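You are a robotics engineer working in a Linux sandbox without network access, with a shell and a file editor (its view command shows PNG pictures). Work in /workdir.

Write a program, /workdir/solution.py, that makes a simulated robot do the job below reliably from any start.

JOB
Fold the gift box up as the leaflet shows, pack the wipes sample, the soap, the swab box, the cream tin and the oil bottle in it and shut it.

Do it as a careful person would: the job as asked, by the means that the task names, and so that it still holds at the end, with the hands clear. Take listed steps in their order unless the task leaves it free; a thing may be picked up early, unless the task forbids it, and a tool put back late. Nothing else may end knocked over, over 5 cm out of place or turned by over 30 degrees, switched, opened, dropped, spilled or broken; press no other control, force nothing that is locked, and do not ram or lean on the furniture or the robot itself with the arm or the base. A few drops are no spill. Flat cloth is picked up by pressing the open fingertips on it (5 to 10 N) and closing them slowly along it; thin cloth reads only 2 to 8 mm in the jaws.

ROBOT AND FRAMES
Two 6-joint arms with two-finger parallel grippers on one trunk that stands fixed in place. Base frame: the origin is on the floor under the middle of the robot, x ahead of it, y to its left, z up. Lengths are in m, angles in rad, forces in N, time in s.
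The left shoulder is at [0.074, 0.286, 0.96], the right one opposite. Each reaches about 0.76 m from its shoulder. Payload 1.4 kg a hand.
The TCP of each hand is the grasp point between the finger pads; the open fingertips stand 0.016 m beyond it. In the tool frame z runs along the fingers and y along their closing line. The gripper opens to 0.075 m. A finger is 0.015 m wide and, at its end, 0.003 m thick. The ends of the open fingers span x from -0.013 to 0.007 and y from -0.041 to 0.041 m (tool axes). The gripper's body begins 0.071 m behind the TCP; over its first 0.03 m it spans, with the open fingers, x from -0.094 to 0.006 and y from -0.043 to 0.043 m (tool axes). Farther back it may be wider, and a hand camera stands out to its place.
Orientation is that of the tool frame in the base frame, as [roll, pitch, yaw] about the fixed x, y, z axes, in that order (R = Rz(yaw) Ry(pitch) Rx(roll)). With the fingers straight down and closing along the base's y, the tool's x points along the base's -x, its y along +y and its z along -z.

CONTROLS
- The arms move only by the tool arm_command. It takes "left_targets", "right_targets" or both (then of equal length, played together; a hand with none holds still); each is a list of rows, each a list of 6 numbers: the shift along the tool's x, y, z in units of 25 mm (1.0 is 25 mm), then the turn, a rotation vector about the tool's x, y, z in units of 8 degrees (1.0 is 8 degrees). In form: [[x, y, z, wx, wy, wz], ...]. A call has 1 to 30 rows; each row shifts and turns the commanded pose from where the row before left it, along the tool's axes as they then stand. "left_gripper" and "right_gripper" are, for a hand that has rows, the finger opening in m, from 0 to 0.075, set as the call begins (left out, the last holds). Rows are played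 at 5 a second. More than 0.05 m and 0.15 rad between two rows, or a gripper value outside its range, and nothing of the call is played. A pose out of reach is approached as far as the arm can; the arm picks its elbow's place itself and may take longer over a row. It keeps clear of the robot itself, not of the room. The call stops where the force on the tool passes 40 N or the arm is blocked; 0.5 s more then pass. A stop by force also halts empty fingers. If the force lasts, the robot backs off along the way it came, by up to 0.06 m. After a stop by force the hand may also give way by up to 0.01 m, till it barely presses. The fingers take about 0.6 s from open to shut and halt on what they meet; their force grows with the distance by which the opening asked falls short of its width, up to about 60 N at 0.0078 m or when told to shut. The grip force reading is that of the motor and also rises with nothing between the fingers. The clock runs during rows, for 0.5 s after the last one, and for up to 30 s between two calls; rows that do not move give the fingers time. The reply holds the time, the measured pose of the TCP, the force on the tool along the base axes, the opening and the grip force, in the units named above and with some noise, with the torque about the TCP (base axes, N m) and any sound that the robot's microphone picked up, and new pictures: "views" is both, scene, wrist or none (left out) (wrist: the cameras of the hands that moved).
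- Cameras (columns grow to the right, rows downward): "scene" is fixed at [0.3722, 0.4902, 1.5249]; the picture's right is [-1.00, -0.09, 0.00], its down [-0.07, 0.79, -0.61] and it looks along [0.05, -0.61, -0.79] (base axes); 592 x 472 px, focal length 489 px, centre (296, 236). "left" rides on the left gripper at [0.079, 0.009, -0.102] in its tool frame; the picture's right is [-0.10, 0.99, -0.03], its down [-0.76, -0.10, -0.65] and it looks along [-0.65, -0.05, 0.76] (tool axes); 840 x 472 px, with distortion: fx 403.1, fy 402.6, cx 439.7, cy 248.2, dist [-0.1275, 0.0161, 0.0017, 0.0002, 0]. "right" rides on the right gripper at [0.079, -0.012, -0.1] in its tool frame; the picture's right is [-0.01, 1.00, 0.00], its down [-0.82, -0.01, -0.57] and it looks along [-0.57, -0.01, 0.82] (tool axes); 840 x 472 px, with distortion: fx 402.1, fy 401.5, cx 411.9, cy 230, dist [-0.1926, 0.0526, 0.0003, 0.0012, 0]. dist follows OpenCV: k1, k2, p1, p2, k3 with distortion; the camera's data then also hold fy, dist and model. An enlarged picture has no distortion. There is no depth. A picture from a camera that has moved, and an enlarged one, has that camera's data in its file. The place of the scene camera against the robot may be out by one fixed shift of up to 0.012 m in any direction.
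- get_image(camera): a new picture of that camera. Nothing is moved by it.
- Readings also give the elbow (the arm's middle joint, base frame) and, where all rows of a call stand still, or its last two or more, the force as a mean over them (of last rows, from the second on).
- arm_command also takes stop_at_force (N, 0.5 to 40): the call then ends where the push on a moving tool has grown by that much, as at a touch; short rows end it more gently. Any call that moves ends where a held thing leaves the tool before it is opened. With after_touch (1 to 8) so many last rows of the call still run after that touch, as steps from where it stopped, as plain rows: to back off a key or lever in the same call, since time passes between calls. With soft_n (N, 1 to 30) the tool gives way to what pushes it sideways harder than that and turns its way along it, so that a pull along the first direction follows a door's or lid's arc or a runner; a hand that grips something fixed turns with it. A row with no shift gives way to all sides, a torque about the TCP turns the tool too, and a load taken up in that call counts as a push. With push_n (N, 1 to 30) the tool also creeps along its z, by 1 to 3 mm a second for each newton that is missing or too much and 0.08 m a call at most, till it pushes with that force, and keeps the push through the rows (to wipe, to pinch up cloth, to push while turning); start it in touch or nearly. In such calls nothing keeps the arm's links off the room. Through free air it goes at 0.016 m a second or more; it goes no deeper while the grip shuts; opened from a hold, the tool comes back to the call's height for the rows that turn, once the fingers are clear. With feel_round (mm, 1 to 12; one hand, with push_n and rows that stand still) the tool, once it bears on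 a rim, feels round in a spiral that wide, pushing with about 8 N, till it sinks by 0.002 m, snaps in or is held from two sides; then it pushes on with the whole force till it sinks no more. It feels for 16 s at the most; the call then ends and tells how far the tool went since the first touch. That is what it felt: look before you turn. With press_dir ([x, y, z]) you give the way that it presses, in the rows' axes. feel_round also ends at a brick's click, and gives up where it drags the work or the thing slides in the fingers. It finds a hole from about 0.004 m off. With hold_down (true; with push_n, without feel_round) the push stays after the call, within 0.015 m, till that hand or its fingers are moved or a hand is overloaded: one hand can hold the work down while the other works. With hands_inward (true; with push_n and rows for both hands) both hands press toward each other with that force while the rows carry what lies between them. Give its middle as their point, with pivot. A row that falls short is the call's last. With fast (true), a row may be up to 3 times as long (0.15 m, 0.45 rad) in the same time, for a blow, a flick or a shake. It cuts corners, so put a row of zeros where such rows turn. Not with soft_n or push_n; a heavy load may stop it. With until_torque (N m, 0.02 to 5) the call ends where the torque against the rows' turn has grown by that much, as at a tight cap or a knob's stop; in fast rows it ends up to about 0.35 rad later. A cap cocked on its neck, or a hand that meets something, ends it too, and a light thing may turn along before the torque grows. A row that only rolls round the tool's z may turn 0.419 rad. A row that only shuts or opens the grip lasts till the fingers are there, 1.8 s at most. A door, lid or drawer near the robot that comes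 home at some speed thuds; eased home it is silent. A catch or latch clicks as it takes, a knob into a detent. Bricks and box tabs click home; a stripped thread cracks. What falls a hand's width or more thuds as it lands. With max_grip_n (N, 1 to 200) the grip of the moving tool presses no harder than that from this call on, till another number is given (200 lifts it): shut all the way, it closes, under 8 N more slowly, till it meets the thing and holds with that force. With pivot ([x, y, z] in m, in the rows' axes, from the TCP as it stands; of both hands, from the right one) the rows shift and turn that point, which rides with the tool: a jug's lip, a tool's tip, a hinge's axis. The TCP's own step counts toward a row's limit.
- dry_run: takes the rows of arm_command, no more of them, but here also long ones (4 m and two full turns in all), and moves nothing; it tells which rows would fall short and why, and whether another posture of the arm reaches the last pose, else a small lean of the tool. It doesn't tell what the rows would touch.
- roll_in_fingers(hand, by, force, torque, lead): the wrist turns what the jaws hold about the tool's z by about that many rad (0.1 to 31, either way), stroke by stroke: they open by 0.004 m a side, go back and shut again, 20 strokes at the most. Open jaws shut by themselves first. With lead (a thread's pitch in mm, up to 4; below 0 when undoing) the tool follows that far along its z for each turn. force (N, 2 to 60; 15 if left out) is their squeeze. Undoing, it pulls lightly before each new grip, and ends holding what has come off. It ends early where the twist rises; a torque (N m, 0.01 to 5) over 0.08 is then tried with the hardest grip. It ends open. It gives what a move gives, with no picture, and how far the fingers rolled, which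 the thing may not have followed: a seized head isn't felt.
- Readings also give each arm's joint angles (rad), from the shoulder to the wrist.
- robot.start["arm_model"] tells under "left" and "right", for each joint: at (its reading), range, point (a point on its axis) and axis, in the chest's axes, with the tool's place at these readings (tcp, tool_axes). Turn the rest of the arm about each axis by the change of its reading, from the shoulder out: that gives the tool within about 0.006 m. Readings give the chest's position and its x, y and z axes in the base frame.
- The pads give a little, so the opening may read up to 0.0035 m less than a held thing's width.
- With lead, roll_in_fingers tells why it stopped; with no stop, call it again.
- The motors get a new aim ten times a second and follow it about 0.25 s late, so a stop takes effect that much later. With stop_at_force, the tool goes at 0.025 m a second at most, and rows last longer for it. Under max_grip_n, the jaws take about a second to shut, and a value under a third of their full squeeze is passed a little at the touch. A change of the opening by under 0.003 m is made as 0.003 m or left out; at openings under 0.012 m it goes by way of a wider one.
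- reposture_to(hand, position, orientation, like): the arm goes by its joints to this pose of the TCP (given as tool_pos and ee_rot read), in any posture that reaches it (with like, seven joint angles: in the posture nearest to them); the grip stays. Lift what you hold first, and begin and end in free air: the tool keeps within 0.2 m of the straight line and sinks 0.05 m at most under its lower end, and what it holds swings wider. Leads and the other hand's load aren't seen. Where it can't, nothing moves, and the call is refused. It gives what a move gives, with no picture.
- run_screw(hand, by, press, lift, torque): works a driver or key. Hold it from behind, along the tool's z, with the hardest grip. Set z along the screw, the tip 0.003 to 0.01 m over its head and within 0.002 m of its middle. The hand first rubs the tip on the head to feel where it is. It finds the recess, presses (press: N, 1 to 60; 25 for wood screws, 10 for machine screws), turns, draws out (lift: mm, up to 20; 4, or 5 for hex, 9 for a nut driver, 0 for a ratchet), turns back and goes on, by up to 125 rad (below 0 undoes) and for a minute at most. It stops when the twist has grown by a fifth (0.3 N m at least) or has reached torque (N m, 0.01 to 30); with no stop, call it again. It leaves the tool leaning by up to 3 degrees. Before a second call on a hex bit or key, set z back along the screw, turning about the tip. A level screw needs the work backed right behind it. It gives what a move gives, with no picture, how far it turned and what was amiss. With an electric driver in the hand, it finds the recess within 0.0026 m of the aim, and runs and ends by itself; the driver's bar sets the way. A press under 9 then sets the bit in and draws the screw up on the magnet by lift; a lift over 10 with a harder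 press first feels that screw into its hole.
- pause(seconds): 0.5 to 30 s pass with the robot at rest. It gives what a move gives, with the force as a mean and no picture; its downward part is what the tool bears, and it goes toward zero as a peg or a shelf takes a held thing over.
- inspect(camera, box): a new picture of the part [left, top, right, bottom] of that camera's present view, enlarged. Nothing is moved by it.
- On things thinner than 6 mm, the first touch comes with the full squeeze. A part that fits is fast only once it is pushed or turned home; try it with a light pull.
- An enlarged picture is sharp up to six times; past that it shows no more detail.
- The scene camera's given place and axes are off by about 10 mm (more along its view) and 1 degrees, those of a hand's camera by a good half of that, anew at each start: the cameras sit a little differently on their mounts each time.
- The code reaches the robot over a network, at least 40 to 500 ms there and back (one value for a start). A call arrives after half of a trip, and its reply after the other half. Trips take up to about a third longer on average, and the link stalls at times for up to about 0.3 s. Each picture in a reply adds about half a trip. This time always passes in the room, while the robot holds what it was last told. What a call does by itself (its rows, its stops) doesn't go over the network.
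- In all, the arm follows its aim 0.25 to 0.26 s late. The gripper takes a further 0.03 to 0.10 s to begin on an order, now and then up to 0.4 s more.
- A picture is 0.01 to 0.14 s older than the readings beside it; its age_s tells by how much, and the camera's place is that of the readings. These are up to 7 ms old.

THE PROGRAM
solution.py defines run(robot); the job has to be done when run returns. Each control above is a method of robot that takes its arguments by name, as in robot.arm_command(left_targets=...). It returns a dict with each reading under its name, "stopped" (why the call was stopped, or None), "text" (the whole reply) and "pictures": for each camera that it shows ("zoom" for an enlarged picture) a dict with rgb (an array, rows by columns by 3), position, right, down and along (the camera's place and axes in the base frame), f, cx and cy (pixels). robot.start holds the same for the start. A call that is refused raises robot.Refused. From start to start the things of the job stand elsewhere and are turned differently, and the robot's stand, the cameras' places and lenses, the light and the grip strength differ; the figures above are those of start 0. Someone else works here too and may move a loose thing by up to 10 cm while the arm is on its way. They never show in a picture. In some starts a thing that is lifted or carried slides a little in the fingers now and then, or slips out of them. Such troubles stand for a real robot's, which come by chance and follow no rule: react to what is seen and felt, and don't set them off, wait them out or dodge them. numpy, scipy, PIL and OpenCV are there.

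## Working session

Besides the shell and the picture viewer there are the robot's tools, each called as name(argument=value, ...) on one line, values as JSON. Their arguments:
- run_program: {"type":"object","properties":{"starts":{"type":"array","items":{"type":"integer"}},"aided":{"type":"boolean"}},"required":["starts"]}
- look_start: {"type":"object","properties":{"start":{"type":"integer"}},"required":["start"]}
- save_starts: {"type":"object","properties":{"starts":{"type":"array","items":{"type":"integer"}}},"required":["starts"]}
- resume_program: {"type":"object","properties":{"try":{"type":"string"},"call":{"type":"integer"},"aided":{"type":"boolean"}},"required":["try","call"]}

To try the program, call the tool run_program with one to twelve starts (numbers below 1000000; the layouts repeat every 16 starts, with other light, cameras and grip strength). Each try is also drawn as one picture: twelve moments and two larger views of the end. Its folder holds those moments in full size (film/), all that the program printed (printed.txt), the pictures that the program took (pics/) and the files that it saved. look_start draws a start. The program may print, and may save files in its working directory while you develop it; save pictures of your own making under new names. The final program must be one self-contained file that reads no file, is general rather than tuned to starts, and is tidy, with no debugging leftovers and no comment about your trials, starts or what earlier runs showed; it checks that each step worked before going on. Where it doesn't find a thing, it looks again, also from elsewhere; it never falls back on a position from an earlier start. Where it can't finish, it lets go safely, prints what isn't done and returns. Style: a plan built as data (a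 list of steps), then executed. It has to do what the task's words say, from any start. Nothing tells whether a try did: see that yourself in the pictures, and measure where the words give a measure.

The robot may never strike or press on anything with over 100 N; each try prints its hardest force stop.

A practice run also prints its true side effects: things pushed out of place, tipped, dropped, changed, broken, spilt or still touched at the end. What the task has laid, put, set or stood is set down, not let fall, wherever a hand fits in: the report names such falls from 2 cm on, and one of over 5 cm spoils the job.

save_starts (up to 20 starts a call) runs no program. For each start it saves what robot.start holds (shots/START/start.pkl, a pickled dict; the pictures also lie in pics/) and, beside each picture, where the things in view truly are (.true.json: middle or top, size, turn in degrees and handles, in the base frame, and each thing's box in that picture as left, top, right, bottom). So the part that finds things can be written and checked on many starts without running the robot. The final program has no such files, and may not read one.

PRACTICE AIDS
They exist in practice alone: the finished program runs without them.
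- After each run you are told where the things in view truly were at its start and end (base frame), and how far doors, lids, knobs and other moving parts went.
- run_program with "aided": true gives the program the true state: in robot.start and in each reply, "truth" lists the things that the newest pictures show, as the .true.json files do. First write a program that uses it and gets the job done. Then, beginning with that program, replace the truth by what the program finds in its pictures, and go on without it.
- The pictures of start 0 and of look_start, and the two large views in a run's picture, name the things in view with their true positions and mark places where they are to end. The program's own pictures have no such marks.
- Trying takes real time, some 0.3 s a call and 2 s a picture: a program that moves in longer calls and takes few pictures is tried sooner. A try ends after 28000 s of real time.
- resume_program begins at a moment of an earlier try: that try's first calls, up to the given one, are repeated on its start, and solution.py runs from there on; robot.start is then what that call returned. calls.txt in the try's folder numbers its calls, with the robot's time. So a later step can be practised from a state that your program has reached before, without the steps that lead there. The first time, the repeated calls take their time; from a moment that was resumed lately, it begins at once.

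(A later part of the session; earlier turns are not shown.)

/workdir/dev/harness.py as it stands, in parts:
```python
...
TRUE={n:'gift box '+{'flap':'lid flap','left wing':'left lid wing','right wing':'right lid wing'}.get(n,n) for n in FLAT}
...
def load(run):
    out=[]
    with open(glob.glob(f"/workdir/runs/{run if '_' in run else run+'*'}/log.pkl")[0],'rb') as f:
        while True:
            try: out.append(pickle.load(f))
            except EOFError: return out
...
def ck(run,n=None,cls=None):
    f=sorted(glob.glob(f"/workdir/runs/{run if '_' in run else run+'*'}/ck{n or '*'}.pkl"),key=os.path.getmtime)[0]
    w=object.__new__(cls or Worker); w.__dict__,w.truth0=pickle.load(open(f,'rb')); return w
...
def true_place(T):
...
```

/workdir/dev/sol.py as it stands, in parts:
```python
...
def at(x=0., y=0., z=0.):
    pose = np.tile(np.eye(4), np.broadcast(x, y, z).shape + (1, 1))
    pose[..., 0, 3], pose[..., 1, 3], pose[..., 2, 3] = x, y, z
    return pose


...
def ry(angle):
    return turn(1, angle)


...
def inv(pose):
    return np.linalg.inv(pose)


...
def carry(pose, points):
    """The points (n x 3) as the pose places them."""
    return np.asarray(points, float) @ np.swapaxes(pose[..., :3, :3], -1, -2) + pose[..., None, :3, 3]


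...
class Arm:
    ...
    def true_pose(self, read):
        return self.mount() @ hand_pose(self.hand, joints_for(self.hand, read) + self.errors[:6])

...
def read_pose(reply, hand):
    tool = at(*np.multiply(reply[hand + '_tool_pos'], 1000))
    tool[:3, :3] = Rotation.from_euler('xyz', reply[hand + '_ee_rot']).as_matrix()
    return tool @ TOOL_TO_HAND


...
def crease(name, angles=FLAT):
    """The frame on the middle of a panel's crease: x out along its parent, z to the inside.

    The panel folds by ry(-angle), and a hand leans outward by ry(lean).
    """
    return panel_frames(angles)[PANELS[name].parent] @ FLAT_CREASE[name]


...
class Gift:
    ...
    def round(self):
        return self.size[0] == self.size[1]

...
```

```bash
cd /workdir && cat dev/harness.py | head -150; dev/step '078_start27' 'tuck' 99 1
```

```text
import sys,pickle,glob,time,os
sys.path.insert(0,'/workdir/dev')
import sol
from sol import *
np.set_printoptions(precision=1,suppress=True,linewidth=170)
TRUE={n:'gift box '+{'flap':'lid flap','left wing':'left lid wing','right wing':'right lid wing'}.get(n,n) for n in FLAT}
SH={n:''.join(w[0] for w in n.split()) if ' ' in n else n for n in FLAT}
def P(*a):
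    with open('out.txt','a') as f: print(*a,file=f)
def load(run):
    out=[]
    with open(glob.glob(f"/workdir/runs/{run if '_' in run else run+'*'}/log.pkl")[0],'rb') as f:
        while True:
            try: out.append(pickle.load(f))
            except EOFError: return out
def tr(d):
    s=' '.join(f"{SH[k]}={d[v]['now']:.0f}" for k,v in TRUE.items() if v in d and abs(d[v]['now'])>1.5); b=d.get('gift box')
    return (f"box {np.round(np.array(b['centre'])*1000).astype(int)} {b['yaw']:.0f} "+(f"tilt {b['tilt']} " if b['tilt'] else '') if b else '')+s
class Tap:
    def __init__(s,robot,n=0):
        s.r=robot; s.start=robot.start; s.Refused=robot.Refused; s.n=n; s.truth={}; s.note('start',{},robot.start)
    def note(s,name,kw,r):
        if 'heard' in r: P('  heard',r['heard'])
        for t in r.get('truth') or []: s.truth[t['name']]=dict(t,_n=s.n)
        with open('log.pkl','ab') as f: pickle.dump(dict(n=s.n,name=name,kw=kw,r=dict(r,pictures={k:dict(p,rgb=cv2.imencode('.jpg',np.uint8(p['rgb']))[1]) for k,p in (r.get('pictures') or {}).items()})),f)
    def __getattr__(s,name):
        if name.startswith('__'): raise AttributeError(name)
        def f(**kw):
            r=getattr(s.r,name)(**kw); s.n+=1; s.note(name,kw,r); return r
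        return f
def save(w,tag='',quiet=False):
    t=w.driver.robot; w.driver.robot=None; w.driver.reply=dict(w.driver.reply)
    pickle.dump((w.__dict__,t.truth),open(f'ck{t.n}.pkl','wb')); w.driver.robot=t
    if not quiet: P('ck',t.n,tag,'t',w.driver.reply['clock'])
def ck(run,n=None,cls=None):
    f=sorted(glob.glob(f"/workdir/runs/{run if '_' in run else run+'*'}/ck{n or '*'}.pkl"),key=os.path.getmtime)[0]
    w=object.__new__(cls or Worker); w.__dict__,w.truth0=pickle.load(open(f,'rb')); return w
def restore(robot,run,n,cls=None):
    w=ck(run,n,cls); w.driver.robot=Tap(robot,n); w.driver.robot.truth={**w.truth0,**({} if hasattr(type(robot),'mock') else w.driver.robot.truth)}; return w

def true_place(T):
    b=T['gift box']; c=np.array(b['centre'])*1000; yaw=b['yaw']
    v=[]
    for k in ('front wall','back wall','left side','right side'):
        t=T.get(TRUE[k])
        if t and t.get('_n')==b.get('_n'):
            d=np.array(t['pivot'])*1000-c; h=PANELS[k].hinge; v.append((wrap(atan2(d[1],d[0])-atan2(h[1],h[0])-yaw),norm(np.array(h))**2))
    if v: yaw+=np.clip(sum(a*b for a,b in v)/(sum(b for a,b in v)+80**2),-.5,.5)
    return at(c[0],c[1],0)@rz(yaw)

def _get(v): return dict(v.__dict__,rgb=cv2.imencode('.png',v.rgb,[cv2.IMWRITE_PNG_COMPRESSION,1])[1])
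def _set(v,d): v.__dict__.update(d); v.other_arm=np.r_[[v.other_arm[2]]*6,v.other_arm] if d.get('other_arm') is not None and len(v.other_arm)==19 else d.get('other_arm'); v.rgb=v.rgb if v.rgb.ndim==3 else cv2.imdecode(v.rgb,1)
View.__getstate__,View.__setstate__=_get,_set
def short(A,B={}): return ' '.join(f'{SH[k]}={v:.0f}' for k,v in A.items() if abs(v-B.get(k,0))>2.5)
def I(v): return str(np.round(v).astype(int).tolist()).replace(' ','')
class Dev(Planner):
    """aided: the box comes from the truth. lines: S step, T trouble, rest indented"""
    aided=True; shots=(); i=0
    def true_state(s):
        T=s.driver.robot.truth
        if not hasattr(s,'fix'): s.fix=at(*s.place[:2])@rz(s.place[2])@inv(true_place(T))
        return place_of(s.fix@true_place(T)),{k:T[v]['now'] if v in T else 0 for k,v in TRUE.items()}
    def zoom(s,pts=None):
        v=s.scene0; u=v.project(carry(s.box,box_points(s.angles) if pts is None else pts)); lo,hi=u.min(0)-14,u.max(0)+14
        with suppress(s.driver.robot.Refused): s.driver.robot.inspect(camera='scene',box=[int(max(0,lo[0])),int(max(0,lo[1])),int(min(v.rgb.shape[1],hi[0])),int(min(v.rgb.shape[0],hi[1]))])
    def survey(s):
        s.scene0=View(s.driver.robot.start['pictures']['scene']); super().survey()
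        P('S survey',I(s.place),round(s.table,1),len(s.sightings),len(s.gifts))
        if s.driver.robot.truth: s.true_state()
        save(s); s.views=s.sightings=[]
    def track(s,views):
        T=s.driver.robot.truth; rec=dict(n=s.driver.robot.n,views=views,table=s.table,place=s.place,angles=dict(s.angles),expected=dict(s.expected),gifts=dict(s.gifts))
        out=A,ag,sure=super().track(views); rec['found']=s.place,A; e=''
        if T:
            p,B=rec['true']=s.true_state(); rec['stale']=[n for n in FLAT if T.get(TRUE[n],{}).get('_n',-1)<rec['n']-2]; rec['tilt']=T['gift box']['tilt']
            e=f"err {I(wrap(s.place-p))} {short({k:A[k]-B[k] for k in A if abs(A[k]-B[k])>4})}"
        P('  look',rec['n'],len(views),f'{ag:.2f}','' if sure else 'UNSURE',e)
        with open('looks.pkl','ab') as f: pickle.dump(rec,f)
        return out
    def confirm_box(s,hand):
        p=s.place; super().confirm_box(hand); P('  hover',np.round(s.place-p,1))
    def confirm(s,name,hand):
        try: super().confirm(name,hand)
        finally:
            t=s.driver.robot.truth.get(name)
            if t: P('  gift',name,I(s.gifts.get(name,[0])),'true',I(place_of(s.fix@at(*np.array(t['centre'][:2])*1000)@rz(t['yaw']))),t['tilt'],t['foot_top_z'])
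    def say(s,hand,tag='',key=None):
        d=s.driver; r=d.reply; H=inv(s.box)@s.arms[hand].true_pose(d.read(hand)); F=-s.box[:3,:3].T@r.get(hand+'_mean force',r[hand+'_ft_force'])
        e=f"d{I(H[:3,3]-key.pose[:3,3])} {norm(to_vector(inv(H)@key.pose)[3:]):.0f}deg"; T=d.robot.truth; ch=[]
        if T:
            now={k:T[v]['now'] for k,v in TRUE.items() if v in T}; last=getattr(s,'_last',{}); b=T['gift box']; now['box']=(*np.round(np.array(b['centre'])*1000).astype(int).tolist(),int(b['yaw']),b['tilt'])
            ch=[k for k in now if k not in last or np.abs(np.subtract(now[k],last[k])).max()>1.1]; s._last={**last,**{k:now[k] for k in ch}}
        P(' ',d.robot.n,tag,hand[0],e,'F'+I(F),f"o{d.opening(hand):.1f} g{r[hand+'_grip_force']:.0f}",*[f"{SH[k]}={now[k]:.0f}" if k!='box' else I(now[k]) for k in ch if last])
    def do(s,m,frame):
        s.i+=1
        if m.unless and m.unless(s): return
        try: super().do(m,frame)
        finally:
            for p in (m,m.together):
                if p and not m.arrive: s.say(p.hand,s.i,p.keys[-1].placed(inv(s.box)@frame))
        if s.i in s.shots: s.zoom()
    def make_way(s,moves,frame):
        s.i=-1; k=moves[1 if len(moves)>1 and moves[1].hand==moves[0].hand else 0].keys[-1]
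        P('  way',moves[0].hand,I(k.pose[:3,3]),'z',I(k.pose[:3,2]*10),'y',I(k.pose[:3,1]*10),'q',I(s.arms[moves[0].hand].joints(frame@k.pose))); super().make_way(moves,frame)
    def slide_for(s,*a):
        t=time.time(); m,way=super().slide_for(*a); P('M slide',m[0].hand,I(s.place),'->',I(place_of(way[-1])),f'{time.time()-t:.0f}s'); return m,way
    def put_aside(s,name,k,**kw):
        a=s.gifts[name]; super().put_aside(name,k,**kw); P('M aside',name,I(a),I(s.gifts[name]))
    def attempt(s,step):
        A=dict(s.angles); n=s.driver.robot.n; super().attempt(step); save(s,quiet=True)
        P(f"S {n}-{s.driver.robot.n} {SH.get(step.part,step.part)} {step.what.split()[0]} {I(s.place)} {short(s.angles,A)}{'' if step.done(s) else ' FAILED'}")
def _print(*a):
    if a[0].startswith('  '): P('T',*a)
sol.print=_print
def resume(robot,run,n,cls=Dev):
    w=restore(robot,run,n,cls); w._last={}; w.views=w.sightings=[]; return w
def plan_of(w):
    if not hasattr(w,'sides'): w.sides=order_of_sides(w)
    return make_plan(*w.sides)
def go(w,first=0,last=None):
    t=time.time(); plan=plan_of(w)[first:last]
    try: execute(w,plan)
    except Lost as e: P('T lost',e)
    w.park(); P('S end',[p.part for p in plan[:1]],'clock',w.driver.reply['clock'],'real',round(time.time()-t),'cpu',round(time.process_time()),'MB',__import__('resource').getrusage(0).ru_maxrss//1000)
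SP=(0,180)
def resume_any(robot,cks):
    """cks: {run: n}; picks the one whose box is where robot.start shows it"""
    r=robot.start; T={t['name']:t for t in r['truth']}
    def off(run):
        U=ck(run,cks[run],Dev).truth0
        return norm(np.subtract(U['gift box']['centre'],T['gift box']['centre']))
    run=min(cks,key=off); w=resume(robot,run,cks[run]); w.cramped=False; w.__dict__.setdefault('trims',{h:np.zeros(3) for h in HANDS}); return w
078_start27
M slide left [400,153,-7] -> [380,133,-7] 7s
 way left [128,0,28] z [0,3,9] y [0,-9,3] q [-7,60,-23,53,-21,-90]
 hover [ 1.4 -0.7 0.1]
 493 1 l d[1,2,3] 0deg F[0,0,0] o29.6 g0
 494 2 l d[-2,2,-3] 1deg F[-1,0,0] o2.3 g52 rs=90 rbe=90 [395,147,740,-6,0]
 495 3 l d[-2,0,-3] 1deg F[-1,0,0] o2.3 g24 [375,129,740,-7,0]
 496 4 l d[-1,-1,-3] 1deg F[1,1,0] o30.4 g0 rs=79
 look 502 2 0.86 err [0,3,0]
 way right [0,-150,75] z [-3,-7,7] y [-10,2,-2] q [28,24,44,-18,26,50]
 hover [-0.2 -1. 0.2]
 510 2 l d[0,4,-2] 1deg F[0,-2,-18] o0.0 g43
 512 3 r d[-1,-1,-1] 0deg F[0,1,0] o44.8 g0
 513 4 r d[3,-1,1] 0deg F[0,2,-5] o45.2 g1 fw=89 wt=71 iw=5 lfe=104 rs=83 rfe=104
 514 5 r d[2,-4,0] 1deg F[1,1,-13] o45.2 g2 fw=88 wt=92 iw=11 ls=92 rs=92
 515 6 r d[2,-3,5] 1deg F[0,1,-16] o45.2 g2 wt=91 iw=14 lfe=102 rfe=102
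 516 7 r d[1,-4,3] 1deg F[1,1,-18] o45.2 g2 iw=17 lfe=101 rfe=101
 517 8 r d[1,-5,1] 1deg F[0,1,-18] o45.2 g2 wt=88 iw=25 lfe=99 rfe=99
 521 9 r d[5,-4,-16] 1deg F[0,-1,-1] o45.2 g2 fw=85 wt=82 iw=45 ls=89 lfe=89 rfe=89 [376,121,740,-6,0]
 522 13 r d[4,-5,-11] 1deg F[0,-1,-5] o45.2 g1 iw=54
 526 14 r d[3,-5,-10] 1deg F[-2,0,-3] o35.0 g5 fw=87 iw=62
 527 15 r d[3,-9,-11] 2deg F[0,2,-3] o27.4 g4 fw=88 wt=85 iw=71
 528 16 r d[3,-9,-9] 1deg F[1,4,-3] o21.3 g28 wt=86 iw=77
 529 17 r d[2,-11,-3] 2deg F[1,3,-6] o26.2 g4 iw=71
 530 18 r d[3,-9,-2] 2deg F[0,2,0] o8.4 g47 fw=90 wt=70 iw=110
 531 19 r d[4,0,-19] 1deg F[-1,-2,5] o13.7 g7 fw=89 iw=103
 532 20 r d[4,-1,-19] 1deg F[-1,-1,4] o8.7 g30 iw=111
 534 21 r d[4,-1,-11] 1deg F[0,1,4] o8.7 g30 iw=109
 535 22 r d[2,-2,-7] 0deg F[0,1,0] o12.5 g0
 536 23 r d[2,-1,-7] 0deg F[0,1,0] o8.7 g31 iw=111
 538 24 r d[2,-2,2] 1deg F[4,3,0] o8.7 g31 wt=71 iw=109
 539 25 r d[1,-2,-7] 1deg F[1,0,1] o12.5 g0 wt=70
 540 26 r d[1,-1,-7] 0deg F[0,1,0] o8.7 g31 iw=110 [376,119,740,-7,0]
 542 27 r d[2,-2,3] 0deg F[1,3,-1] o8.7 g32 wt=71 iw=109
 543 28 r d[2,-1,-6] 1deg F[0,1,0] o17.9 g0 wt=70
 547 30 r d[0,0,0] 1deg F[0,-1,0] o0.0 g44 iw=108
 549 31 r d[-3,6,-6] 2deg F[1,0,-22] o0.0 g44 fw=58 wt=55 iw=67 ls=90 lfe=93 rfe=94
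 551 32 r d[-6,6,-7] 1deg F[2,0,-25] o0.0 g43 lfe=95 rfe=96
 553 33 r d[-1,5,-7] 1deg F[1,1,-24] o0.0 g44
 554 34 r d[-3,0,-8] 1deg F[0,1,1] o0.0 g43 fw=52 wt=52 iw=63 ls=83 lfe=90 rfe=92
 555 35 l d[-2,-1,-3] 1deg F[0,0,1] o0.0 g44 [375,114,740,-7,0]
 look 561 2 0.80 err [0,2,0] wt=23 iw=-22
S 487-561 fw tuck [381,118,-6] fw=50 wt=74 iw=41 rs=83 FAILED
```

```bash
cd /workdir && dev/step '078_start*' 'tuck' 99 1 '^ \d+ (1[89]|2\d|3[0-3]) |heard|^S' | grep -v start27 | cut -c1-110 | head -130
```

```text
078_start16
 480 18 r d[1,-1,-1] 1deg F[0,1,1] o8.5 g46 fw=90 wt=71 iw=109 ls=88
 481 19 r d[1,0,-6] 0deg F[0,0,0] o13.5 g0 wt=70
 482 20 r d[1,0,-5] 1deg F[0,1,0] o8.6 g34 iw=110
 484 21 r d[1,0,4] 1deg F[2,1,0] o8.6 g34 wt=74 iw=106
 485 22 r d[2,-1,-6] 1deg F[0,0,0] o12.8 g0 wt=75 iw=104
 486 23 r d[1,-1,-5] 1deg F[0,1,0] o8.6 g38
 488 24 r d[0,0,4] 0deg F[0,3,0] o8.6 g38 wt=77
 489 25 r d[1,-1,-6] 1deg F[1,-1,1] o12.8 g0 iw=102
 490 26 r d[1,-1,-6] 1deg F[0,1,0] o8.8 g38
 492 27 r d[0,0,4] 0deg F[1,-1,-1] o8.8 g38 wt=79
 493 28 r d[1,-1,-4] 1deg F[-2,0,1] o17.8 g0 iw=100
 497 30 r d[0,1,1] 0deg F[0,0,0] o0.0 g46
 heard click, click
 499 31 r d[-2,2,-7] 0deg F[0,1,-21] o0.0 g46 wt=87 iw=92 lfe=91 rfe=91
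S 444-507 fw tuck [453,34,-40] fw=89 wt=89 iw=89 ls=89 rs=89
078_start18
 533 18 l d[2,-4,-1] 1deg F[0,1,-2] o8.5 g57 fw=90 wt=71 iw=109 rs=88
 534 19 l d[0,-2,-4] 1deg F[-1,1,0] o13.4 g0 wt=70
 535 20 l d[0,-1,-4] 0deg F[0,1,0] o9.0 g13 iw=110
 heard click, click
 536 21 l d[0,-1,-5] 0deg F[1,1,-1] o9.1 g13 wt=81 iw=99
 537 28 l d[1,0,-4] 0deg F[0,-1,0] o18.1 g0
 541 30 l d[1,0,0] 0deg F[0,0,0] o0.0 g42
 543 31 l d[6,1,-7] 1deg F[1,1,-20] o0.0 g43 wt=88 iw=91
S 513-551 fw tuck [416,275,-161] fw=89 wt=88 iw=91 ls=92 lfe=89 rs=89
078_start21
 499 18 r d[-5,-4,0] 2deg F[0,-1,0] o8.4 g48 fw=90 wt=72 iw=108 rs=88
 500 19 r d[-3,0,-5] 1deg F[0,0,1] o12.4 g0 wt=76 iw=103
 501 20 r d[-3,0,-5] 1deg F[-1,-1,0] o9.3 g13
 503 21 r d[-2,-2,4] 0deg F[3,0,0] o8.7 g38 wt=79
 504 22 r d[-2,-2,-5] 0deg F[0,0,0] o12.7 g0 iw=100
 505 23 r d[-2,-2,-4] 0deg F[0,1,0] o8.7 g37 [338,175,738,16,0]
 heard click, click
 507 24 r d[-1,-2,6] 0deg F[2,1,-1] o8.7 g37 wt=80
 508 28 r d[0,-2,-4] 0deg F[0,0,1] o17.7 g0 iw=99
 512 30 r d[-1,0,-1] 0deg F[-1,-1,0] o0.0 g45
 514 31 r d[-8,5,-8] 1deg F[0,0,-24] o0.0 g44 wt=90 iw=89
S 462-522 fw tuck [327,179,16] fw=88 wt=96 iw=94 ls=90 rs=93 rfe=89
078_start23
 495 18 l d[7,0,-1] 1deg F[0,0,-3] o8.5 g49 fw=90 wt=72 iw=108 rs=88
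 496 19 l d[4,1,-10] 1deg F[0,0,0] o13.3 g0 wt=77 iw=102
 497 20 l d[4,0,-10] 1deg F[0,1,0] o8.9 g36
 499 21 l d[4,0,-1] 0deg F[-3,0,-4] o8.9 g36 wt=79
 500 22 l d[3,0,-9] 1deg F[1,0,0] o12.9 g0 iw=100
 501 23 l d[3,0,-9] 0deg F[1,0,-1] o8.9 g35
 heard click, click
 503 24 l d[3,0,0] 0deg F[-5,2,-1] o8.9 g36
 504 28 l d[2,0,-8] 0deg F[0,1,0] o17.8 g0
 508 30 l d[0,0,0] 1deg F[0,0,0] o0.0 g43
 510 31 l d[8,5,-10] 2deg F[1,1,-22] o0.0 g43 wt=89 iw=90 ls=89
S 470-524 fw tuck [534,125,-179] fw=90 wt=96 iw=83 ls=91 rs=91
078_start24
S 528-571 fw tuck [413,127,-13] fw=67 ls=79 rs=81 FAILED
078_start26
S 563-585 fw tuck [412,93,-21] fw=70 FAILED
 530 18 r d[3,-9,-2] 2deg F[0,2,0] o8.4 g47 fw=90 wt=70 iw=110
 531 19 r d[4,0,-19] 1deg F[-1,-2,5] o13.7 g7 fw=89 iw=103
 532 20 r d[4,-1,-19] 1deg F[-1,-1,4] o8.7 g30 iw=111
 534 21 r d[4,-1,-11] 1deg F[0,1,4] o8.7 g30 iw=109
 535 22 r d[2,-2,-7] 0deg F[0,1,0] o12.5 g0
 536 23 r d[2,-1,-7] 0deg F[0,1,0] o8.7 g31 iw=111
 538 24 r d[2,-2,2] 1deg F[4,3,0] o8.7 g31 wt=71 iw=109
 539 25 r d[1,-2,-7] 1deg F[1,0,1] o12.5 g0 wt=70
 540 26 r d[1,-1,-7] 0deg F[0,1,0] o8.7 g31 iw=110 [376,119,740,-7,0]
 542 27 r d[2,-2,3] 0deg F[1,3,-1] o8.7 g32 wt=71 iw=109
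 543 28 r d[2,-1,-6] 1deg F[0,1,0] o17.9 g0 wt=70
 547 30 r d[0,0,0] 1deg F[0,-1,0] o0.0 g44 iw=108
 549 31 r d[-3,6,-6] 2deg F[1,0,-22] o0.0 g44 fw=58 wt=55 iw=67 ls=90 lfe=93 rfe=94
 551 32 r d[-6,6,-7] 1deg F[2,0,-25] o0.0 g43 lfe=95 rfe=96
 553 33 r d[-1,5,-7] 1deg F[1,1,-24] o0.0 g44
S 487-561 fw tuck [381,118,-6] fw=50 wt=74 iw=41 rs=83 FAILED
078_start28
 495 18 r d[-2,-2,-1] 1deg F[0,-1,0] o8.4 g56 fw=90 wt=71 iw=110 ls=88
 496 19 r d[-4,-1,-11] 1deg F[0,-1,1] o13.4 g1 iw=108
 497 20 r d[-4,-1,-11] 1deg F[0,0,0] o8.7 g31 iw=110 [343,153,747,1,0]
 499 21 r d[-3,-1,-2] 1deg F[1,-2,0] o8.7 g31 wt=75 iw=106
 500 22 r d[-3,-2,-10] 1deg F[0,1,0] o12.7 g0 iw=103
 501 23 r d[-3,-1,-9] 1deg F[0,0,0] o8.8 g35 wt=76
 503 24 r d[-2,-2,1] 1deg F[0,-2,-2] o8.8 g35 wt=78
 504 25 r d[-2,-1,-8] 1deg F[-1,0,0] o12.7 g0 iw=101
 505 26 r d[-2,-2,-8] 1deg F[1,0,0] o8.8 g35 iw=102
 507 27 r d[-2,-2,2] 1deg F[2,1,-1] o8.8 g36 wt=80
 508 28 r d[-1,-2,-8] 0deg F[1,2,1] o17.8 g0 iw=100
 511 30 r d[0,0,1] 1deg F[0,0,0] o0.0 g44
 heard click, click
 513 31 r d[-5,1,-5] 1deg F[0,2,-23] o0.0 g42 wt=88 iw=91
S 449-521 fw tuck [336,157,1] fw=89 wt=86 iw=87 ls=90 rs=92 rfe=90
```

```bash
cd /workdir && cat dev/calls.py; python dev/calls.py 078_start27 529 550 fw,wt,iw,lfe,rfe
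```

```text
import sys; sys.path.insert(0,'/workdir/dev')
from harness import *
run,a,b=sys.argv[1],int(sys.argv[2]),int(sys.argv[3]); w=ck(run,None,Dev); T=dict(w.truth0); names=sys.argv[4].split(',')
for e in load(run):
    for t in e['r'].get('truth') or []: T[t['name']]=dict(t,_n=e['n'])
    if a<=e['n']<=b and e['name']=='arm_command':
        h='left' if 'left_targets' in e['kw'] else 'right'; r=e['r']; B=at(z=w.table)@w.fix@true_place(T); H=inv(B)@w.arms[h].true_pose(read_pose(r,h)); o=r[h+'_opening']*500
        print(e['n'],h[0],*map(I,carry(H,[[-o,0,0],[o,0,0]])),'F'+I(-B[:3,:3].T@r[h+'_ft_force']),f"g{r[h+'_grip_force']:.0f}",*[f"{SH[k]}={T[v]['now']}"+'?'*(T[v]['_n']<e['n']) for k,v in TRUE.items() if SH[k] in names],I(place_of(B)),T['gift box']['tilt'])
529 r [0,-65,2] [0,-39,2] F[0,2,-7] g4 fw=88.2 wt=86.3 iw=71.0 lfe=89.5 rfe=89.5 [381,122,-6] 0
530 r [0,-64,4] [0,-56,4] F[0,2,1] g47 fw=90.4 wt=69.9 iw=110.3 lfe=89.8 rfe=89.8 [381,122,-6] 0
531 r [2,-66,6] [2,-53,6] F[-1,-2,5] g7 fw=89.3 wt=70.9 iw=102.7 lfe=89.7 rfe=89.7 [381,122,-6] 0
532 r [1,-65,6] [1,-57,6] F[-1,-1,4] g30 fw=90.0 wt=69.3 iw=110.8 lfe=89.6 rfe=89.6 [381,122,-6] 0
533 r [0,-67,3] [0,-58,3] F[0,-1,-10] g30 fw=89.9 wt=70.7 iw=109.5 lfe=89.6 rfe=89.6 [381,122,-6] 0
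534 r [1,-65,5] [1,-56,5] F[0,1,4] g30 fw=89.9 wt=71.0 iw=109.2 lfe=89.6 rfe=89.6 [381,122,-6] 0
535 r [-1,-68,18] [-1,-55,18] F[0,1,0] g0 fw=89.8 wt=69.7 iw=108.5 lfe=89.6 rfe=89.6 [381,122,-6] 0
536 r [-1,-66,19] [-1,-57,19] F[0,1,0] g31 fw=90.0 wt=69.4 iw=110.6 lfe=89.6 rfe=89.6 [381,122,-6] 0
537 r [-3,-67,16] [-3,-58,16] F[1,2,-15] g31 fw=89.9 wt=71.2 iw=108.9 lfe=89.6 rfe=89.6 [381,122,-6] 0
538 r [0,-66,18] [0,-57,17] F[4,3,0] g31 fw=89.9 wt=71.3 iw=108.8 lfe=89.6 rfe=89.6 [381,122,-6] 0
539 r [-1,-68,18] [-1,-55,18] F[1,0,1] g0 fw=89.7 wt=69.7 iw=108.3 lfe=89.6 rfe=89.6 [381,122,-6] 0
540 r [-2,-64,19] [-2,-56,19] F[0,1,0] g31 fw=90.0 wt=69.9 iw=110.2 lfe=89.6 rfe=89.6 [381,121,-6] 0
541 r [-3,-67,17] [-3,-59,17] F[2,2,-13] g31 fw=89.9 wt=71.2 iw=109.0 lfe=89.6 rfe=89.6 [381,122,-6] 0
542 r [-1,-65,18] [-1,-56,18] F[1,3,-1] g32 fw=89.9 wt=71.3 iw=108.9 lfe=89.6 rfe=89.6 [381,121,-6] 0
543 r [-1,-69,57] [-1,-51,57] F[0,1,0] g0 fw=89.7 wt=69.8 iw=108.2 lfe=89.6 rfe=89.6 [381,121,-6] 0
544 r [-2,-55,75] [-2,-55,75] F[0,-1,0] g44 fw=89.7 wt=69.8 iw=108.0 lfe=89.6 rfe=89.6 [381,121,-6] 0
546 r [-2,-55,64] [-2,-55,64] F[0,0,0] g44 fw=89.7 wt=69.8 iw=107.9 lfe=89.6 rfe=89.6 [381,121,-6] 0
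547 r [-2,-55,60] [-2,-55,60] F[0,0,0] g44 fw=89.7 wt=69.8 iw=107.8 lfe=89.6 rfe=89.6 [381,121,-6] 0
548 r [-6,-49,43] [-6,-49,43] F[0,1,-22] g44 fw=58.0 wt=54.9 iw=67.1 lfe=93.4 rfe=94.3 [381,121,-6] 0
549 r [-6,-49,43] [-6,-49,43] F[0,0,-22] g44 fw=58.0 wt=54.9 iw=67.1 lfe=93.4 rfe=94.3 [381,121,-6] 0
550 r [12,-49,43] [12,-49,43] F[1,0,-26] g43 fw=57.5 wt=54.6 iw=67.5 lfe=94.5 rfe=95.6 [381,121,-6] 0
```

```bash
cd /workdir && cat > /tmp/g.py <<'E'
import sys; sys.path.insert(0,'/workdir/dev')
from harness import *
for run in sorted(glob.glob('runs/07[0-7]_*')):
    run=run[5:]
    try: L=load(run)
    except Exception as e: continue
    T={}; out=[]; lastg=None
    for e in L:
        for t in e['r'].get('truth') or []: T[t['name']]=t
        if e['name']!='arm_command': continue
        h='left' if 'left_targets' in e['kw'] else 'right'; r=e['r']
        iw=T.get(TRUE['inner wall'],{}).get('now',0); wt=T.get(TRUE['wall top'],{}).get('now',0)
        if h+'_gripper' in e['kw']: lastg=(round(e['kw'][h+'_gripper']*1000),e['kw'].get('max_grip_n'))
        if iw>95 and 6<r[h+'_opening']*1000<11.5 and len(out)<7: out.append(f"{lastg[0]}/{lastg[1]:.0f}:g{r[h+'_grip_force']:.0f},F{r[h+'_ft_force'][2]:.0f},wt{wt:.0f}{'*' if 'heard' in r else ''}")
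    if out: print(run,*out)
E
python /tmp/g.py
```

```text
070_start0 0/200:g60,F-4,wt69 0/20:g18,F0,wt70 0/20:g20,F21,wt80* 0/20:g18,F1,wt80
071_start1 0/200:g56,F2,wt71 0/20:g17,F0,wt76 0/20:g20,F26,wt81* 0/20:g17,F0,wt81
071_start10 0/200:g53,F2,wt72 0/20:g31,F0,wt76 0/20:g32,F30,wt80* 0/20:g31,F2,wt80 0/25:g24,F2,wt86 0/25:g24,F-0,wt86 0/25:g34,F1,wt85
071_start14 0/200:g53,F1,wt71 0/20:g20,F0,wt70 0/20:g22,F29,wt80* 0/20:g22,F1,wt80 0/25:g24,F1,wt85 0/25:g24,F-0,wt85 0/25:g26,F2,wt84
071_start2 0/200:g58,F1,wt71 0/20:g16,F0,wt70 0/20:g19,F22,wt81* 0/20:g17,F0,wt81 0/25:g28,F-0,wt85 0/25:g28,F-0,wt85 0/25:g26,F2,wt84
071_start4 0/200:g51,F2,wt70 0/20:g18,F1,wt70 0/20:g20,F24,wt80* 0/20:g19,F1,wt80
074_start12 0/200:g56,F2,wt56 0/20:g26,F-3,wt56 0/20:g26,F26,wt60 0/20:g26,F3,wt60 0/200:g56,F-2,wt57 0/20:g33,F-0,wt58 0/20:g34,F24,wt60
074_start15 0/200:g55,F-1,wt71 0/20:g26,F0,wt70 0/20:g27,F27,wt80* 0/20:g28,F0,wt80 0/25:g23,F1,wt85 0/25:g24,F1,wt85 0/25:g24,F-0,wt84
075_start19 0/200:g56,F4,wt68 0/20:g36,F0,wt69 0/20:g35,F25,wt69 0/20:g36,F0,wt69 0/200:g55,F0,wt65 16/200:g55,F0,wt65 0/200:g55,F6,wt65
075_start22 0/200:g55,F2,wt72 0/20:g16,F1,wt70 0/20:g17,F21,wt79 0/20:g17,F0,wt80 0/25:g25,F1,wt85 0/25:g25,F2,wt85 0/25:g36,F0,wt84
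075_start24 0/200:g58,F2,wt69 0/20:g35,F-0,wt70 0/20:g35,F24,wt72 0/20:g36,F-0,wt73
075_start25 0/200:g59,F-2,wt70 0/20:g38,F0,wt70 0/20:g39,F26,wt71 0/20:g38,F0,wt73
075_start29 0/200:g59,F-4,wt71 0/20:g21,F-0,wt77 0/20:g21,F28,wt80* 0/20:g21,F0,wt80 0/25:g24,F0,wt85 0/25:g25,F1,wt85
077_start19 0/200:g55,F1,wt71 0/200:g55,F0,wt71 7/200:g18,F-1,wt70 7/200:g20,F28,wt80* 7/200:g19,F27,wt80 7/200:g19,F0,wt80
```

```bash
cd /workdir && dev/step '078_start2[46]' 'fw bend' 11 3 | cut -c1-130; dev/step '078_start1[68]' 'fw bend' 11 1 | cut -c1-130
```

```text
078_start24
 look 464 2 0.85 err [2,0,0]
 way left [0,-105,28] z [-3,-5,8] y [-10,1,-2] q [-46,63,-33,66,32,-32]
 hover [ 0.1 1.9 -0.7]
 471 1 l d[-1,0,0] 0deg F[-1,1,0] o34.7 g0
 472 2 l d[-1,2,-2] 0deg F[1,2,-14] o2.7 g36 fw=52 wt=8 iw=-0 [437,135,748,-12,0]
 474 3 l d[7,14,5] 2deg F[0,-4,-10] o3.6 g35 fw=114 wt=17 iw=1 ls=54 lfe=153 rs=54 rfe=153 [439,109,748,-10,0]
 475 4 l d[9,0,8] 2deg F[-2,0,-5] o2.7 g31 fw=97 wt=7 iw=-1 ls=60 lfe=105 rs=60 rfe=104 [438,102,748,-12,0]
 476 5 l d[-1,1,-7] 1deg F[0,0,1] o24.7 g0 fw=72 ls=63 lfe=94 rs=64 rfe=94 [441,135,748,-12,0]
 look 482 2 0.56 UNSURE err [-2,2,0] fw=-24 wt=47
 look 488 4 0.88 UNSURE err [0,1,0] wt=-4
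S 449-488 fw bend [450,135,-12] fw=66 ls=64 rs=64 FAILED
078_start24
 way left [0,-82,44] z [-3,-3,9] y [-10,1,-2] q [-41,52,-19,55,25,-26]
 hover [ 1.1 2.6 -0.6]
 498 1 l d[0,0,0] 0deg F[-1,1,1] o20.1 g0 fw=65
 499 2 l d[1,1,1] 0deg F[1,0,0] o2.4 g36 fw=63 [443,140,748,-12,0]
 501 3 l d[0,2,-1] 0deg F[0,-1,-8] o2.6 g36 wt=64 iw=5
 502 4 l d[0,1,1] 1deg F[1,-1,0] o2.4 g36 wt=39 iw=1 [442,143,748,-12,0]
 503 5 l d[-2,2,-4] 1deg F[0,0,1] o25.3 g0 wt=36
 look 509 2 0.87 err [2,-1,0] wt=-6 iw=7
S 488-509 fw bend [453,141,-12] fw=63 wt=29 iw=8 FAILED
078_start24
 way left [0,-83,43] z [0,0,10] y [-10,0,0] q [-30,56,-28,63,-3,-18]
 hover [-2.9 -0.6 -0. ]
 517 1 l d[0,0,-1] 0deg F[-1,0,0] o20.2 g0
 518 2 l d[-1,-1,-2] 0deg F[1,0,0] o2.6 g35 fw=61 wt=33 iw=-1
 520 3 l d[-1,-4,-6] 0deg F[0,1,-9] o2.6 g36 fw=52 wt=78 iw=2
 521 4 l d[-2,-2,-1] 0deg F[2,0,0] o2.6 g35 fw=56 wt=45 [442,145,748,-12,0]
 522 5 l d[-4,-3,-8] 1deg F[0,0,1] o24.5 g0
 look 528 2 0.83 err [1,1,0] wt=-4 iw=4
S 509-528 fw bend [452,145,-12] fw=57 wt=40 iw=6
078_start26
 look 446 2 0.87 err [2,4,0]
 way left [0,-103,30] z [-3,-5,8] y [-10,1,-2] q [-58,61,-29,61,33,-33]
 hover [-0.2 -2.3 -0.1]
 453 1 l d[0,-1,0] 1deg F[0,1,0] o32.7 g0
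 454 2 l d[-1,5,-4] 1deg F[0,0,-13] o2.7 g33 fw=53 wt=6 [404,59,747,-24,0]
 456 3 l d[7,12,1] 2deg F[0,-4,-9] o3.2 g31 fw=120 wt=10 ls=46 lfe=156 rs=47 rfe=157 [398,26,746,-21,0]
 457 4 l d[4,-4,6] 2deg F[3,0,-3] o2.7 g29 fw=101 wt=3 iw=0 ls=54 lfe=111 rs=55 rfe=111 [393,22,747,-23,0]
 458 5 l d[-2,0,-7] 1deg F[1,0,0] o24.6 g0 fw=76 ls=63 lfe=93 rs=63 rfe=94 [403,53,747,-23,0]
 look 464 2 0.85 UNSURE err [-1,2,0] fw=-9
 look 470 4 0.87 UNSURE err [1,2,0]
S 431-470 fw bend [408,65,-22] fw=68 wt=-1 ls=65 rs=64 FAILED
078_start26
 way left [0,-80,45] z [-3,-4,9] y [-10,1,-2] q [-54,52,-20,54,26,-30]
 hover [ 0.2 -1.9 0.1]
 477 1 l d[0,0,0] 0deg F[-1,1,0] o20.0 g0 fw=68
 478 2 l d[-1,1,-3] 0deg F[0,0,0] o2.7 g33 fw=67 wt=1
 480 3 l d[2,12,-5] 3deg F[1,-3,-10] o3.0 g34 fw=114 wt=16 iw=2 ls=55 lfe=152 rs=55 rfe=152 [399,35,746,-21,0]
 481 4 l d[-1,1,1] 1deg F[0,0,0] o2.7 g32 fw=95 wt=7 iw=0 ls=62 lfe=100 rs=62 rfe=100 [396,36,747,-22,0]
 482 5 l d[-3,0,-7] 1deg F[1,0,1] o24.6 g0 fw=69 wt=5 ls=63 lfe=93 rs=63 rfe=94 [404,57,747,-22,0]
 look 488 2 0.91 err [2,1,0]
S 470-488 fw bend [410,67,-20] wt=3 FAILED
078_start26
 way left [0,-80,45] z [-3,-3,9] y [-10,1,-2] q [-52,50,-17,51,22,-30]
 hover [-4.6 -1.6 -0.7]
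 495 1 l d[0,-1,0] 0deg F[0,1,0] o19.7 g0
 496 2 l d[-1,0,-1] 0deg F[0,0,0] o2.7 g32 fw=66
 498 3 l d[1,11,-2] 1deg F[1,-4,-11] o2.7 g34 fw=108 wt=21 iw=2 ls=61 lfe=146 rs=61 rfe=146 [400,37,746,-20,0]
 499 4 l d[-1,-1,2] 1deg F[1,-1,-3] o2.7 g32 fw=91 wt=11 iw=1 ls=63 lfe=94 rs=63 rfe=94 [397,39,747,-21,0]
 500 5 l d[-2,0,-7] 1deg F[0,0,0] o24.6 g0 fw=69 wt=9 [402,55,747,-21,0]
 look 506 2 0.87 err [2,1,0]
S 488-506 fw bend [408,66,-20] wt=6 FAILED
078_start16
 way left [0,-102,31] z [-3,-5,8] y [-10,1,-2] q [-54,56,-18,45,31,-7]
 hover [ 3.5 -2.3 0.1]
 433 1 l d[-1,-1,0] 0deg F[0,0,0] o31.5 g0
 434 2 l d[-4,1,-4] 1deg F[-1,1,-13] o2.9 g38 fw=46 wt=13 [458,52,740,-40,0]
 436 3 l d[-4,-5,-8] 0deg F[1,1,-7] o2.3 g34 fw=30 wt=96 iw=5 [459,54,740,-41,0]
 437 4 l d[-3,-1,-4] 1deg F[-1,0,-2] o2.3 g34 fw=33 wt=67 iw=3 [463,59,740,-40,0]
 438 5 l d[-4,-2,-8] 1deg F[3,0,0] o25.4 g0 fw=35 wt=55 iw=1
 look 444 2 0.85 err [3,1,0]
S 426-444 fw bend [469,52,-41] fw=35 wt=56
078_start18
 way left [0,-101,32] z [0,-5,9] y [10,0,0] q [27,38,15,42,-30,11]
 hover [1.9 0.2 0.3]
 502 1 l d[0,0,0] 1deg F[0,0,0] o31.5 g0
 503 2 l d[0,-6,-11] 2deg F[0,1,-8] o2.6 g35 fw=34 wt=23 iw=5
 505 3 l d[0,4,3] 1deg F[0,-1,-7] o2.6 g35 fw=55 wt=70 iw=6
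 506 4 l d[0,0,-1] 1deg F[2,0,-1] o2.5 g35 fw=46 wt=54 iw=3
 507 5 l d[1,-2,-4] 1deg F[1,0,0] o24.4 g0 wt=40 iw=2 [413,264,750,-163,0]
 look 513 2 0.85 err [3,-1,0]
S 495-513 fw bend [417,270,-161] wt=41
```

```bash
cd /workdir && dev/step '078_start27' 'tuck' 16 3 | tail -n +18 | cut -c1-120;  dev/step '078_start2[46]' 'tuck' 14 2 | cut -c1-120
```

```text
078_start27
 way right [0,-150,75] z [-3,-7,7] y [-10,2,-2] q [25,23,46,-18,28,48]
 hover [ 1.8 -1.1 0.2]
 567 2 l d[0,4,-2] 1deg F[0,-1,-18] o0.0 g38 rs=82
 569 3 r d[-1,0,0] 0deg F[1,0,0] o44.8 g0
 570 4 r d[3,2,10] 1deg F[3,4,-7] o44.8 g0 fw=90 wt=44 iw=56 lfe=94 rfe=98
 571 5 r d[2,-17,12] 3deg F[2,5,-21] o44.8 g0 fw=63 wt=51 iw=63 lfe=86 rs=86 rfe=86
T trouble: the card does not give way
 look 581 2 0.81 err [1,2,0] wt=16 iw=-17 lfe=10
S 561-581 fw tuck [381,119,-6] fw=52 wt=68 iw=45 lfe=96 rfe=88 FAILED
078_start27
 way right [0,-150,75] z [-3,-7,7] y [-10,2,-2] q [25,23,45,-18,28,48]
 hover [ 0.6 -2.4 0.1]
 589 2 l d[0,4,-2] 1deg F[0,-1,-18] o0.0 g44 fw=53 rs=84
 591 3 r d[1,1,1] 0deg F[1,0,0] o44.8 g0
 592 4 r d[3,2,10] 1deg F[1,3,-11] o44.8 g0 fw=89 wt=44 iw=58 lfe=93 rfe=96
 593 5 r d[2,-17,11] 3deg F[2,5,-21] o44.8 g0 fw=62 wt=52 iw=63 lfe=86 rs=86 rfe=86
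T trouble: the card does not give way
 look 603 2 0.77 UNSURE err [-1,1,0] wt=-14 iw=12 lfe=7
 look 609 4 0.79 UNSURE err [1,2,0] wt=-12 iw=10 lfe=7
S 581-609 fw tuck [381,119,-6] wt=39 iw=72 lfe=93 rfe=83 rbe=86 FAILED
078_start24
 535 2 r d[-1,1,2] 0deg F[0,1,0] o2.4 g50 ls=90 [439,147,748,-12,0]
 536 3 r d[3,4,3] 1deg F[-1,-3,0] o2.4 g25 [406,107,748,-12,0]
 537 4 r d[0,1,-2] 0deg F[0,0,1] o30.4 g0 ls=77 [404,107,748,-12,0]
 look 543 2 0.90 UNSURE err [0,0,0] wt=-5 lfe=-4
 look 549 4 0.87 UNSURE err [0,0,0] wt=-5
 way right [0,-150,75] z [-3,-7,7] y [-10,2,-2] q [24,21,46,-18,25,54]
 hover [ 0.1 1.4 -0. ]
 557 2 l d[1,5,-2] 1deg F[1,-1,-16] o0.0 g39
 559 3 r d[0,0,1] 0deg F[1,1,0] o45.1 g0
 560 4 r d[3,3,4] 1deg F[0,1,-4] o45.2 g1 fw=94 wt=62 iw=5 lfe=114 rs=75 rfe=121
 561 5 r d[2,1,12] 1deg F[0,3,-16] o45.2 g1 wt=69 iw=12 lfe=118 rs=82 rfe=127
T trouble: the card does not give way
 look 571 2 0.83 err [0,0,0] wt=-6 iw=4
S 528-571 fw tuck [413,127,-13] fw=67 ls=79 rs=81 FAILED
078_start24
 607 16 r d[-2,-1,-8] 1deg F[1,3,-1] o21.8 g37 fw=88 wt=88 iw=74 rs=90
 608 17 r d[-2,-2,-2] 1deg F[2,1,-5] o28.1 g3 iw=66 rs=89
 609 18 r d[-2,-2,-1] 1deg F[1,0,-2] o8.3 g58 fw=90 wt=71 iw=109
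 610 19 r d[0,-2,-8] 1deg F[1,-1,2] o13.4 g0 wt=70
 611 20 r d[0,-1,-7] 1deg F[0,1,0] o8.8 g20 iw=110
 heard click, click
 613 21 r d[1,-2,-6] 1deg F[-1,-3,-1] o9.0 g20 wt=80 iw=100
 614 28 r d[1,-2,-8] 1deg F[1,2,0] o18.0 g0
 618 30 r d[0,-1,-1] 0deg F[1,1,0] o0.0 g45
 620 31 r d[-4,2,-5] 0deg F[1,2,-23] o0.0 g45 wt=89 iw=90
 621 34 r d[-2,-2,-9] 1deg F[-1,-1,1] o0.0 g45
 622 35 l d[-2,0,-4] 1deg F[1,0,0] o0.0 g42
 look 628 2 0.87 err [0,0,0]
S 571-628 fw tuck [414,108,-4] fw=88 wt=89 iw=90 ls=89 lfe=89 rs=89 rfe=89
078_start26
 way right [0,-150,75] z [-3,-7,7] y [-10,2,-2] q [23,16,56,-23,18,56]
 hover [-1.6 -2.1 -0. ]
 571 2 l d[-4,2,-4] 1deg F[0,-3,-19] o0.0 g38
 573 3 r d[0,1,1] 0deg F[1,1,0] o45.1 g0
 574 4 r d[2,10,11] 2deg F[2,3,-7] o44.8 g0 fw=100 wt=49 iw=4 ls=67 lfe=126 rfe=126
 575 5 r d[2,13,18] 3deg F[2,1,-19] o44.6 g0 fw=107 wt=51 ls=64 lfe=149 rfe=149
T trouble: the card does not give way
 look 585 2 0.84 err [1,-1,0]
S 563-585 fw tuck [412,93,-21] fw=70 FAILED
078_start26
 592 2 r d[0,2,5] 1deg F[1,2,-1] o2.2 g44 ls=90
 593 3 r d[2,9,6] 2deg F[1,0,-1] o2.4 g28 [392,71,748,-12,1]
 594 4 r d[-1,2,-2] 0deg F[0,-2,2] o30.2 g0 ls=79 [389,70,747,-12,0]
 look 600 2 0.91 UNSURE err [3,3,0]
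 look 606 4 0.90 UNSURE err [2,1,0]
 way right [0,-150,75] z [-3,-7,7] y [-10,2,-2] q [20,19,49,-16,26,46]
 hover [-2.8 -0.5 0.1]
 614 2 l d[-4,3,-4] 1deg F[2,-4,-21] o0.0 g40
 617 3 r d[1,1,0] 0deg F[0,0,-1] o45.1 g0
 618 4 r d[3,4,5] 1deg F[1,1,-4] o45.4 g1 fw=95 wt=60 iw=5 lfe=118 rfe=121
 619 5 r d[3,3,14] 2deg F[1,5,-19] o45.1 g2 wt=64 iw=13 ls=80 lfe=123 rfe=127
T trouble: the card does not give way
 look 629 2 0.80 err [2,2,0] iw=5
S 585-629 fw tuck [394,102,-12] ls=80 rs=79 FAILED
```

```bash
cd /workdir && cat > dev/benddepth.py <<'E'
"""benddepth RUNGLOB: where the deepest fingertip corner stood against the wall top's crease when the clamp shut"""
import sys; sys.path.insert(0,'/workdir/dev')
from harness import *
for run in sorted(sum((glob.glob('runs/'+g) for g in sys.argv[1:]),[])):
    run=run[5:]
    try: L=load(run); w=ck(run,None,Dev); w.fix
    except Exception as e: continue
    T=dict(w.truth0); out=[]; pend=None
    for e in L:
        for t in e['r'].get('truth') or []: T[t['name']]=dict(t,_n=e['n'])
        if e['name']!='arm_command': continue
        h='left' if 'left_targets' in e['kw'] else 'right'; r=e['r']; A={k:T[v]['now'] if v in T else 0 for k,v in TRUE.items()}
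        if e['kw'].get('max_grip_n')==36:
            B=at(z=w.table)@w.fix@true_place(T); H=inv(B@crease('wall top',A)@ry(-A['wall top']))@w.arms[h].true_pose(read_pose(r,h))
            c=carry(H,[[0,-6,0],[0,6,0]]); pend=f"{h[0]} {c[:,0].min():.1f}/{c[:,0].mean():.1f} n{c[:,2].mean():.1f} fw{A['front wall']:.0f},wt{A['wall top']:.0f}"
        elif pend and e['kw'].get(h+'_gripper')==.025:
            out.append(pend+f" -> {A['front wall']:.0f},{A['wall top']:.0f},{A['inner wall']:.0f}"); pend=None
    if out: print(run,' | '.join(out))
E
python dev/benddepth.py '075*' '078*'
```

```text
075_start16 l -2.9/-1.3 n-1.9 fw22,wt37 -> 39,48,1 | l 4.2/5.8 n2.6 fw37,wt40 -> 36,68,1
075_start19 l -0.2/1.3 n-0.8 fw23,wt32 -> 44,46,1
075_start21 l 6.9/6.9 n-1.2 fw25,wt13 -> 41,8,41
075_start22 l -0.9/-0.8 n-1.9 fw32,wt24 -> 44,42,1
075_start24 l -2.5/-1.0 n0.4 fw28,wt32 -> 40,51,1 | l 9.5/11.1 n1.0 fw48,wt35 -> 38,40,80
075_start25 l 3.7/5.2 n-3.6 fw23,wt30 -> 42,50,1
075_start28 l 0.2/0.2 n-1.8 fw34,wt20 -> 42,50,1
075_start29 l 0.2/0.3 n-3.0 fw38,wt21 -> 45,45,1
078_start16 l -5.1/-3.6 n-0.4 fw46,wt13 -> 35,55,1
078_start18 l -1.2/-1.2 n-2.2 fw34,wt23 -> 46,40,2
078_start21 l -2.6/-1.1 n-0.7 fw40,wt17 -> 41,50,1
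078_start23 l -2.8/-1.3 n-0.9 fw25,wt30 -> 38,46,2
078_start24 l -7.2/-5.7 n-1.9 fw52,wt8 -> 72,7,0 | l 1.0/2.6 n2.1 fw63,wt6 -> 63,36,1 | l -0.3/-0.3 n-0.9 fw61,wt33 -> 56,45,2
078_start26 l -9.3/-7.7 n-1.5 fw53,wt6 -> 76,2,0 | l -3.3/-1.8 n1.4 fw67,wt1 -> 69,5,0 | l -0.6/1.0 n1.4 fw66,wt6 -> 69,9,1 | l 0.8/2.3 n0.8 fw68,wt8 -> 69,29,1 | l -0.9/-0.9 n-0.3 fw71,wt28 -> 69,33,-1 | l 1.0/1.0 n-1.0 fw68,wt32 -> 61,40,2
078_start27 l -4.9/-3.3 n-1.2 fw48,wt11 -> 38,52,1
078_start28 l -1.1/-1.1 n-3.0 fw38,wt18 -> 46,40,1
```

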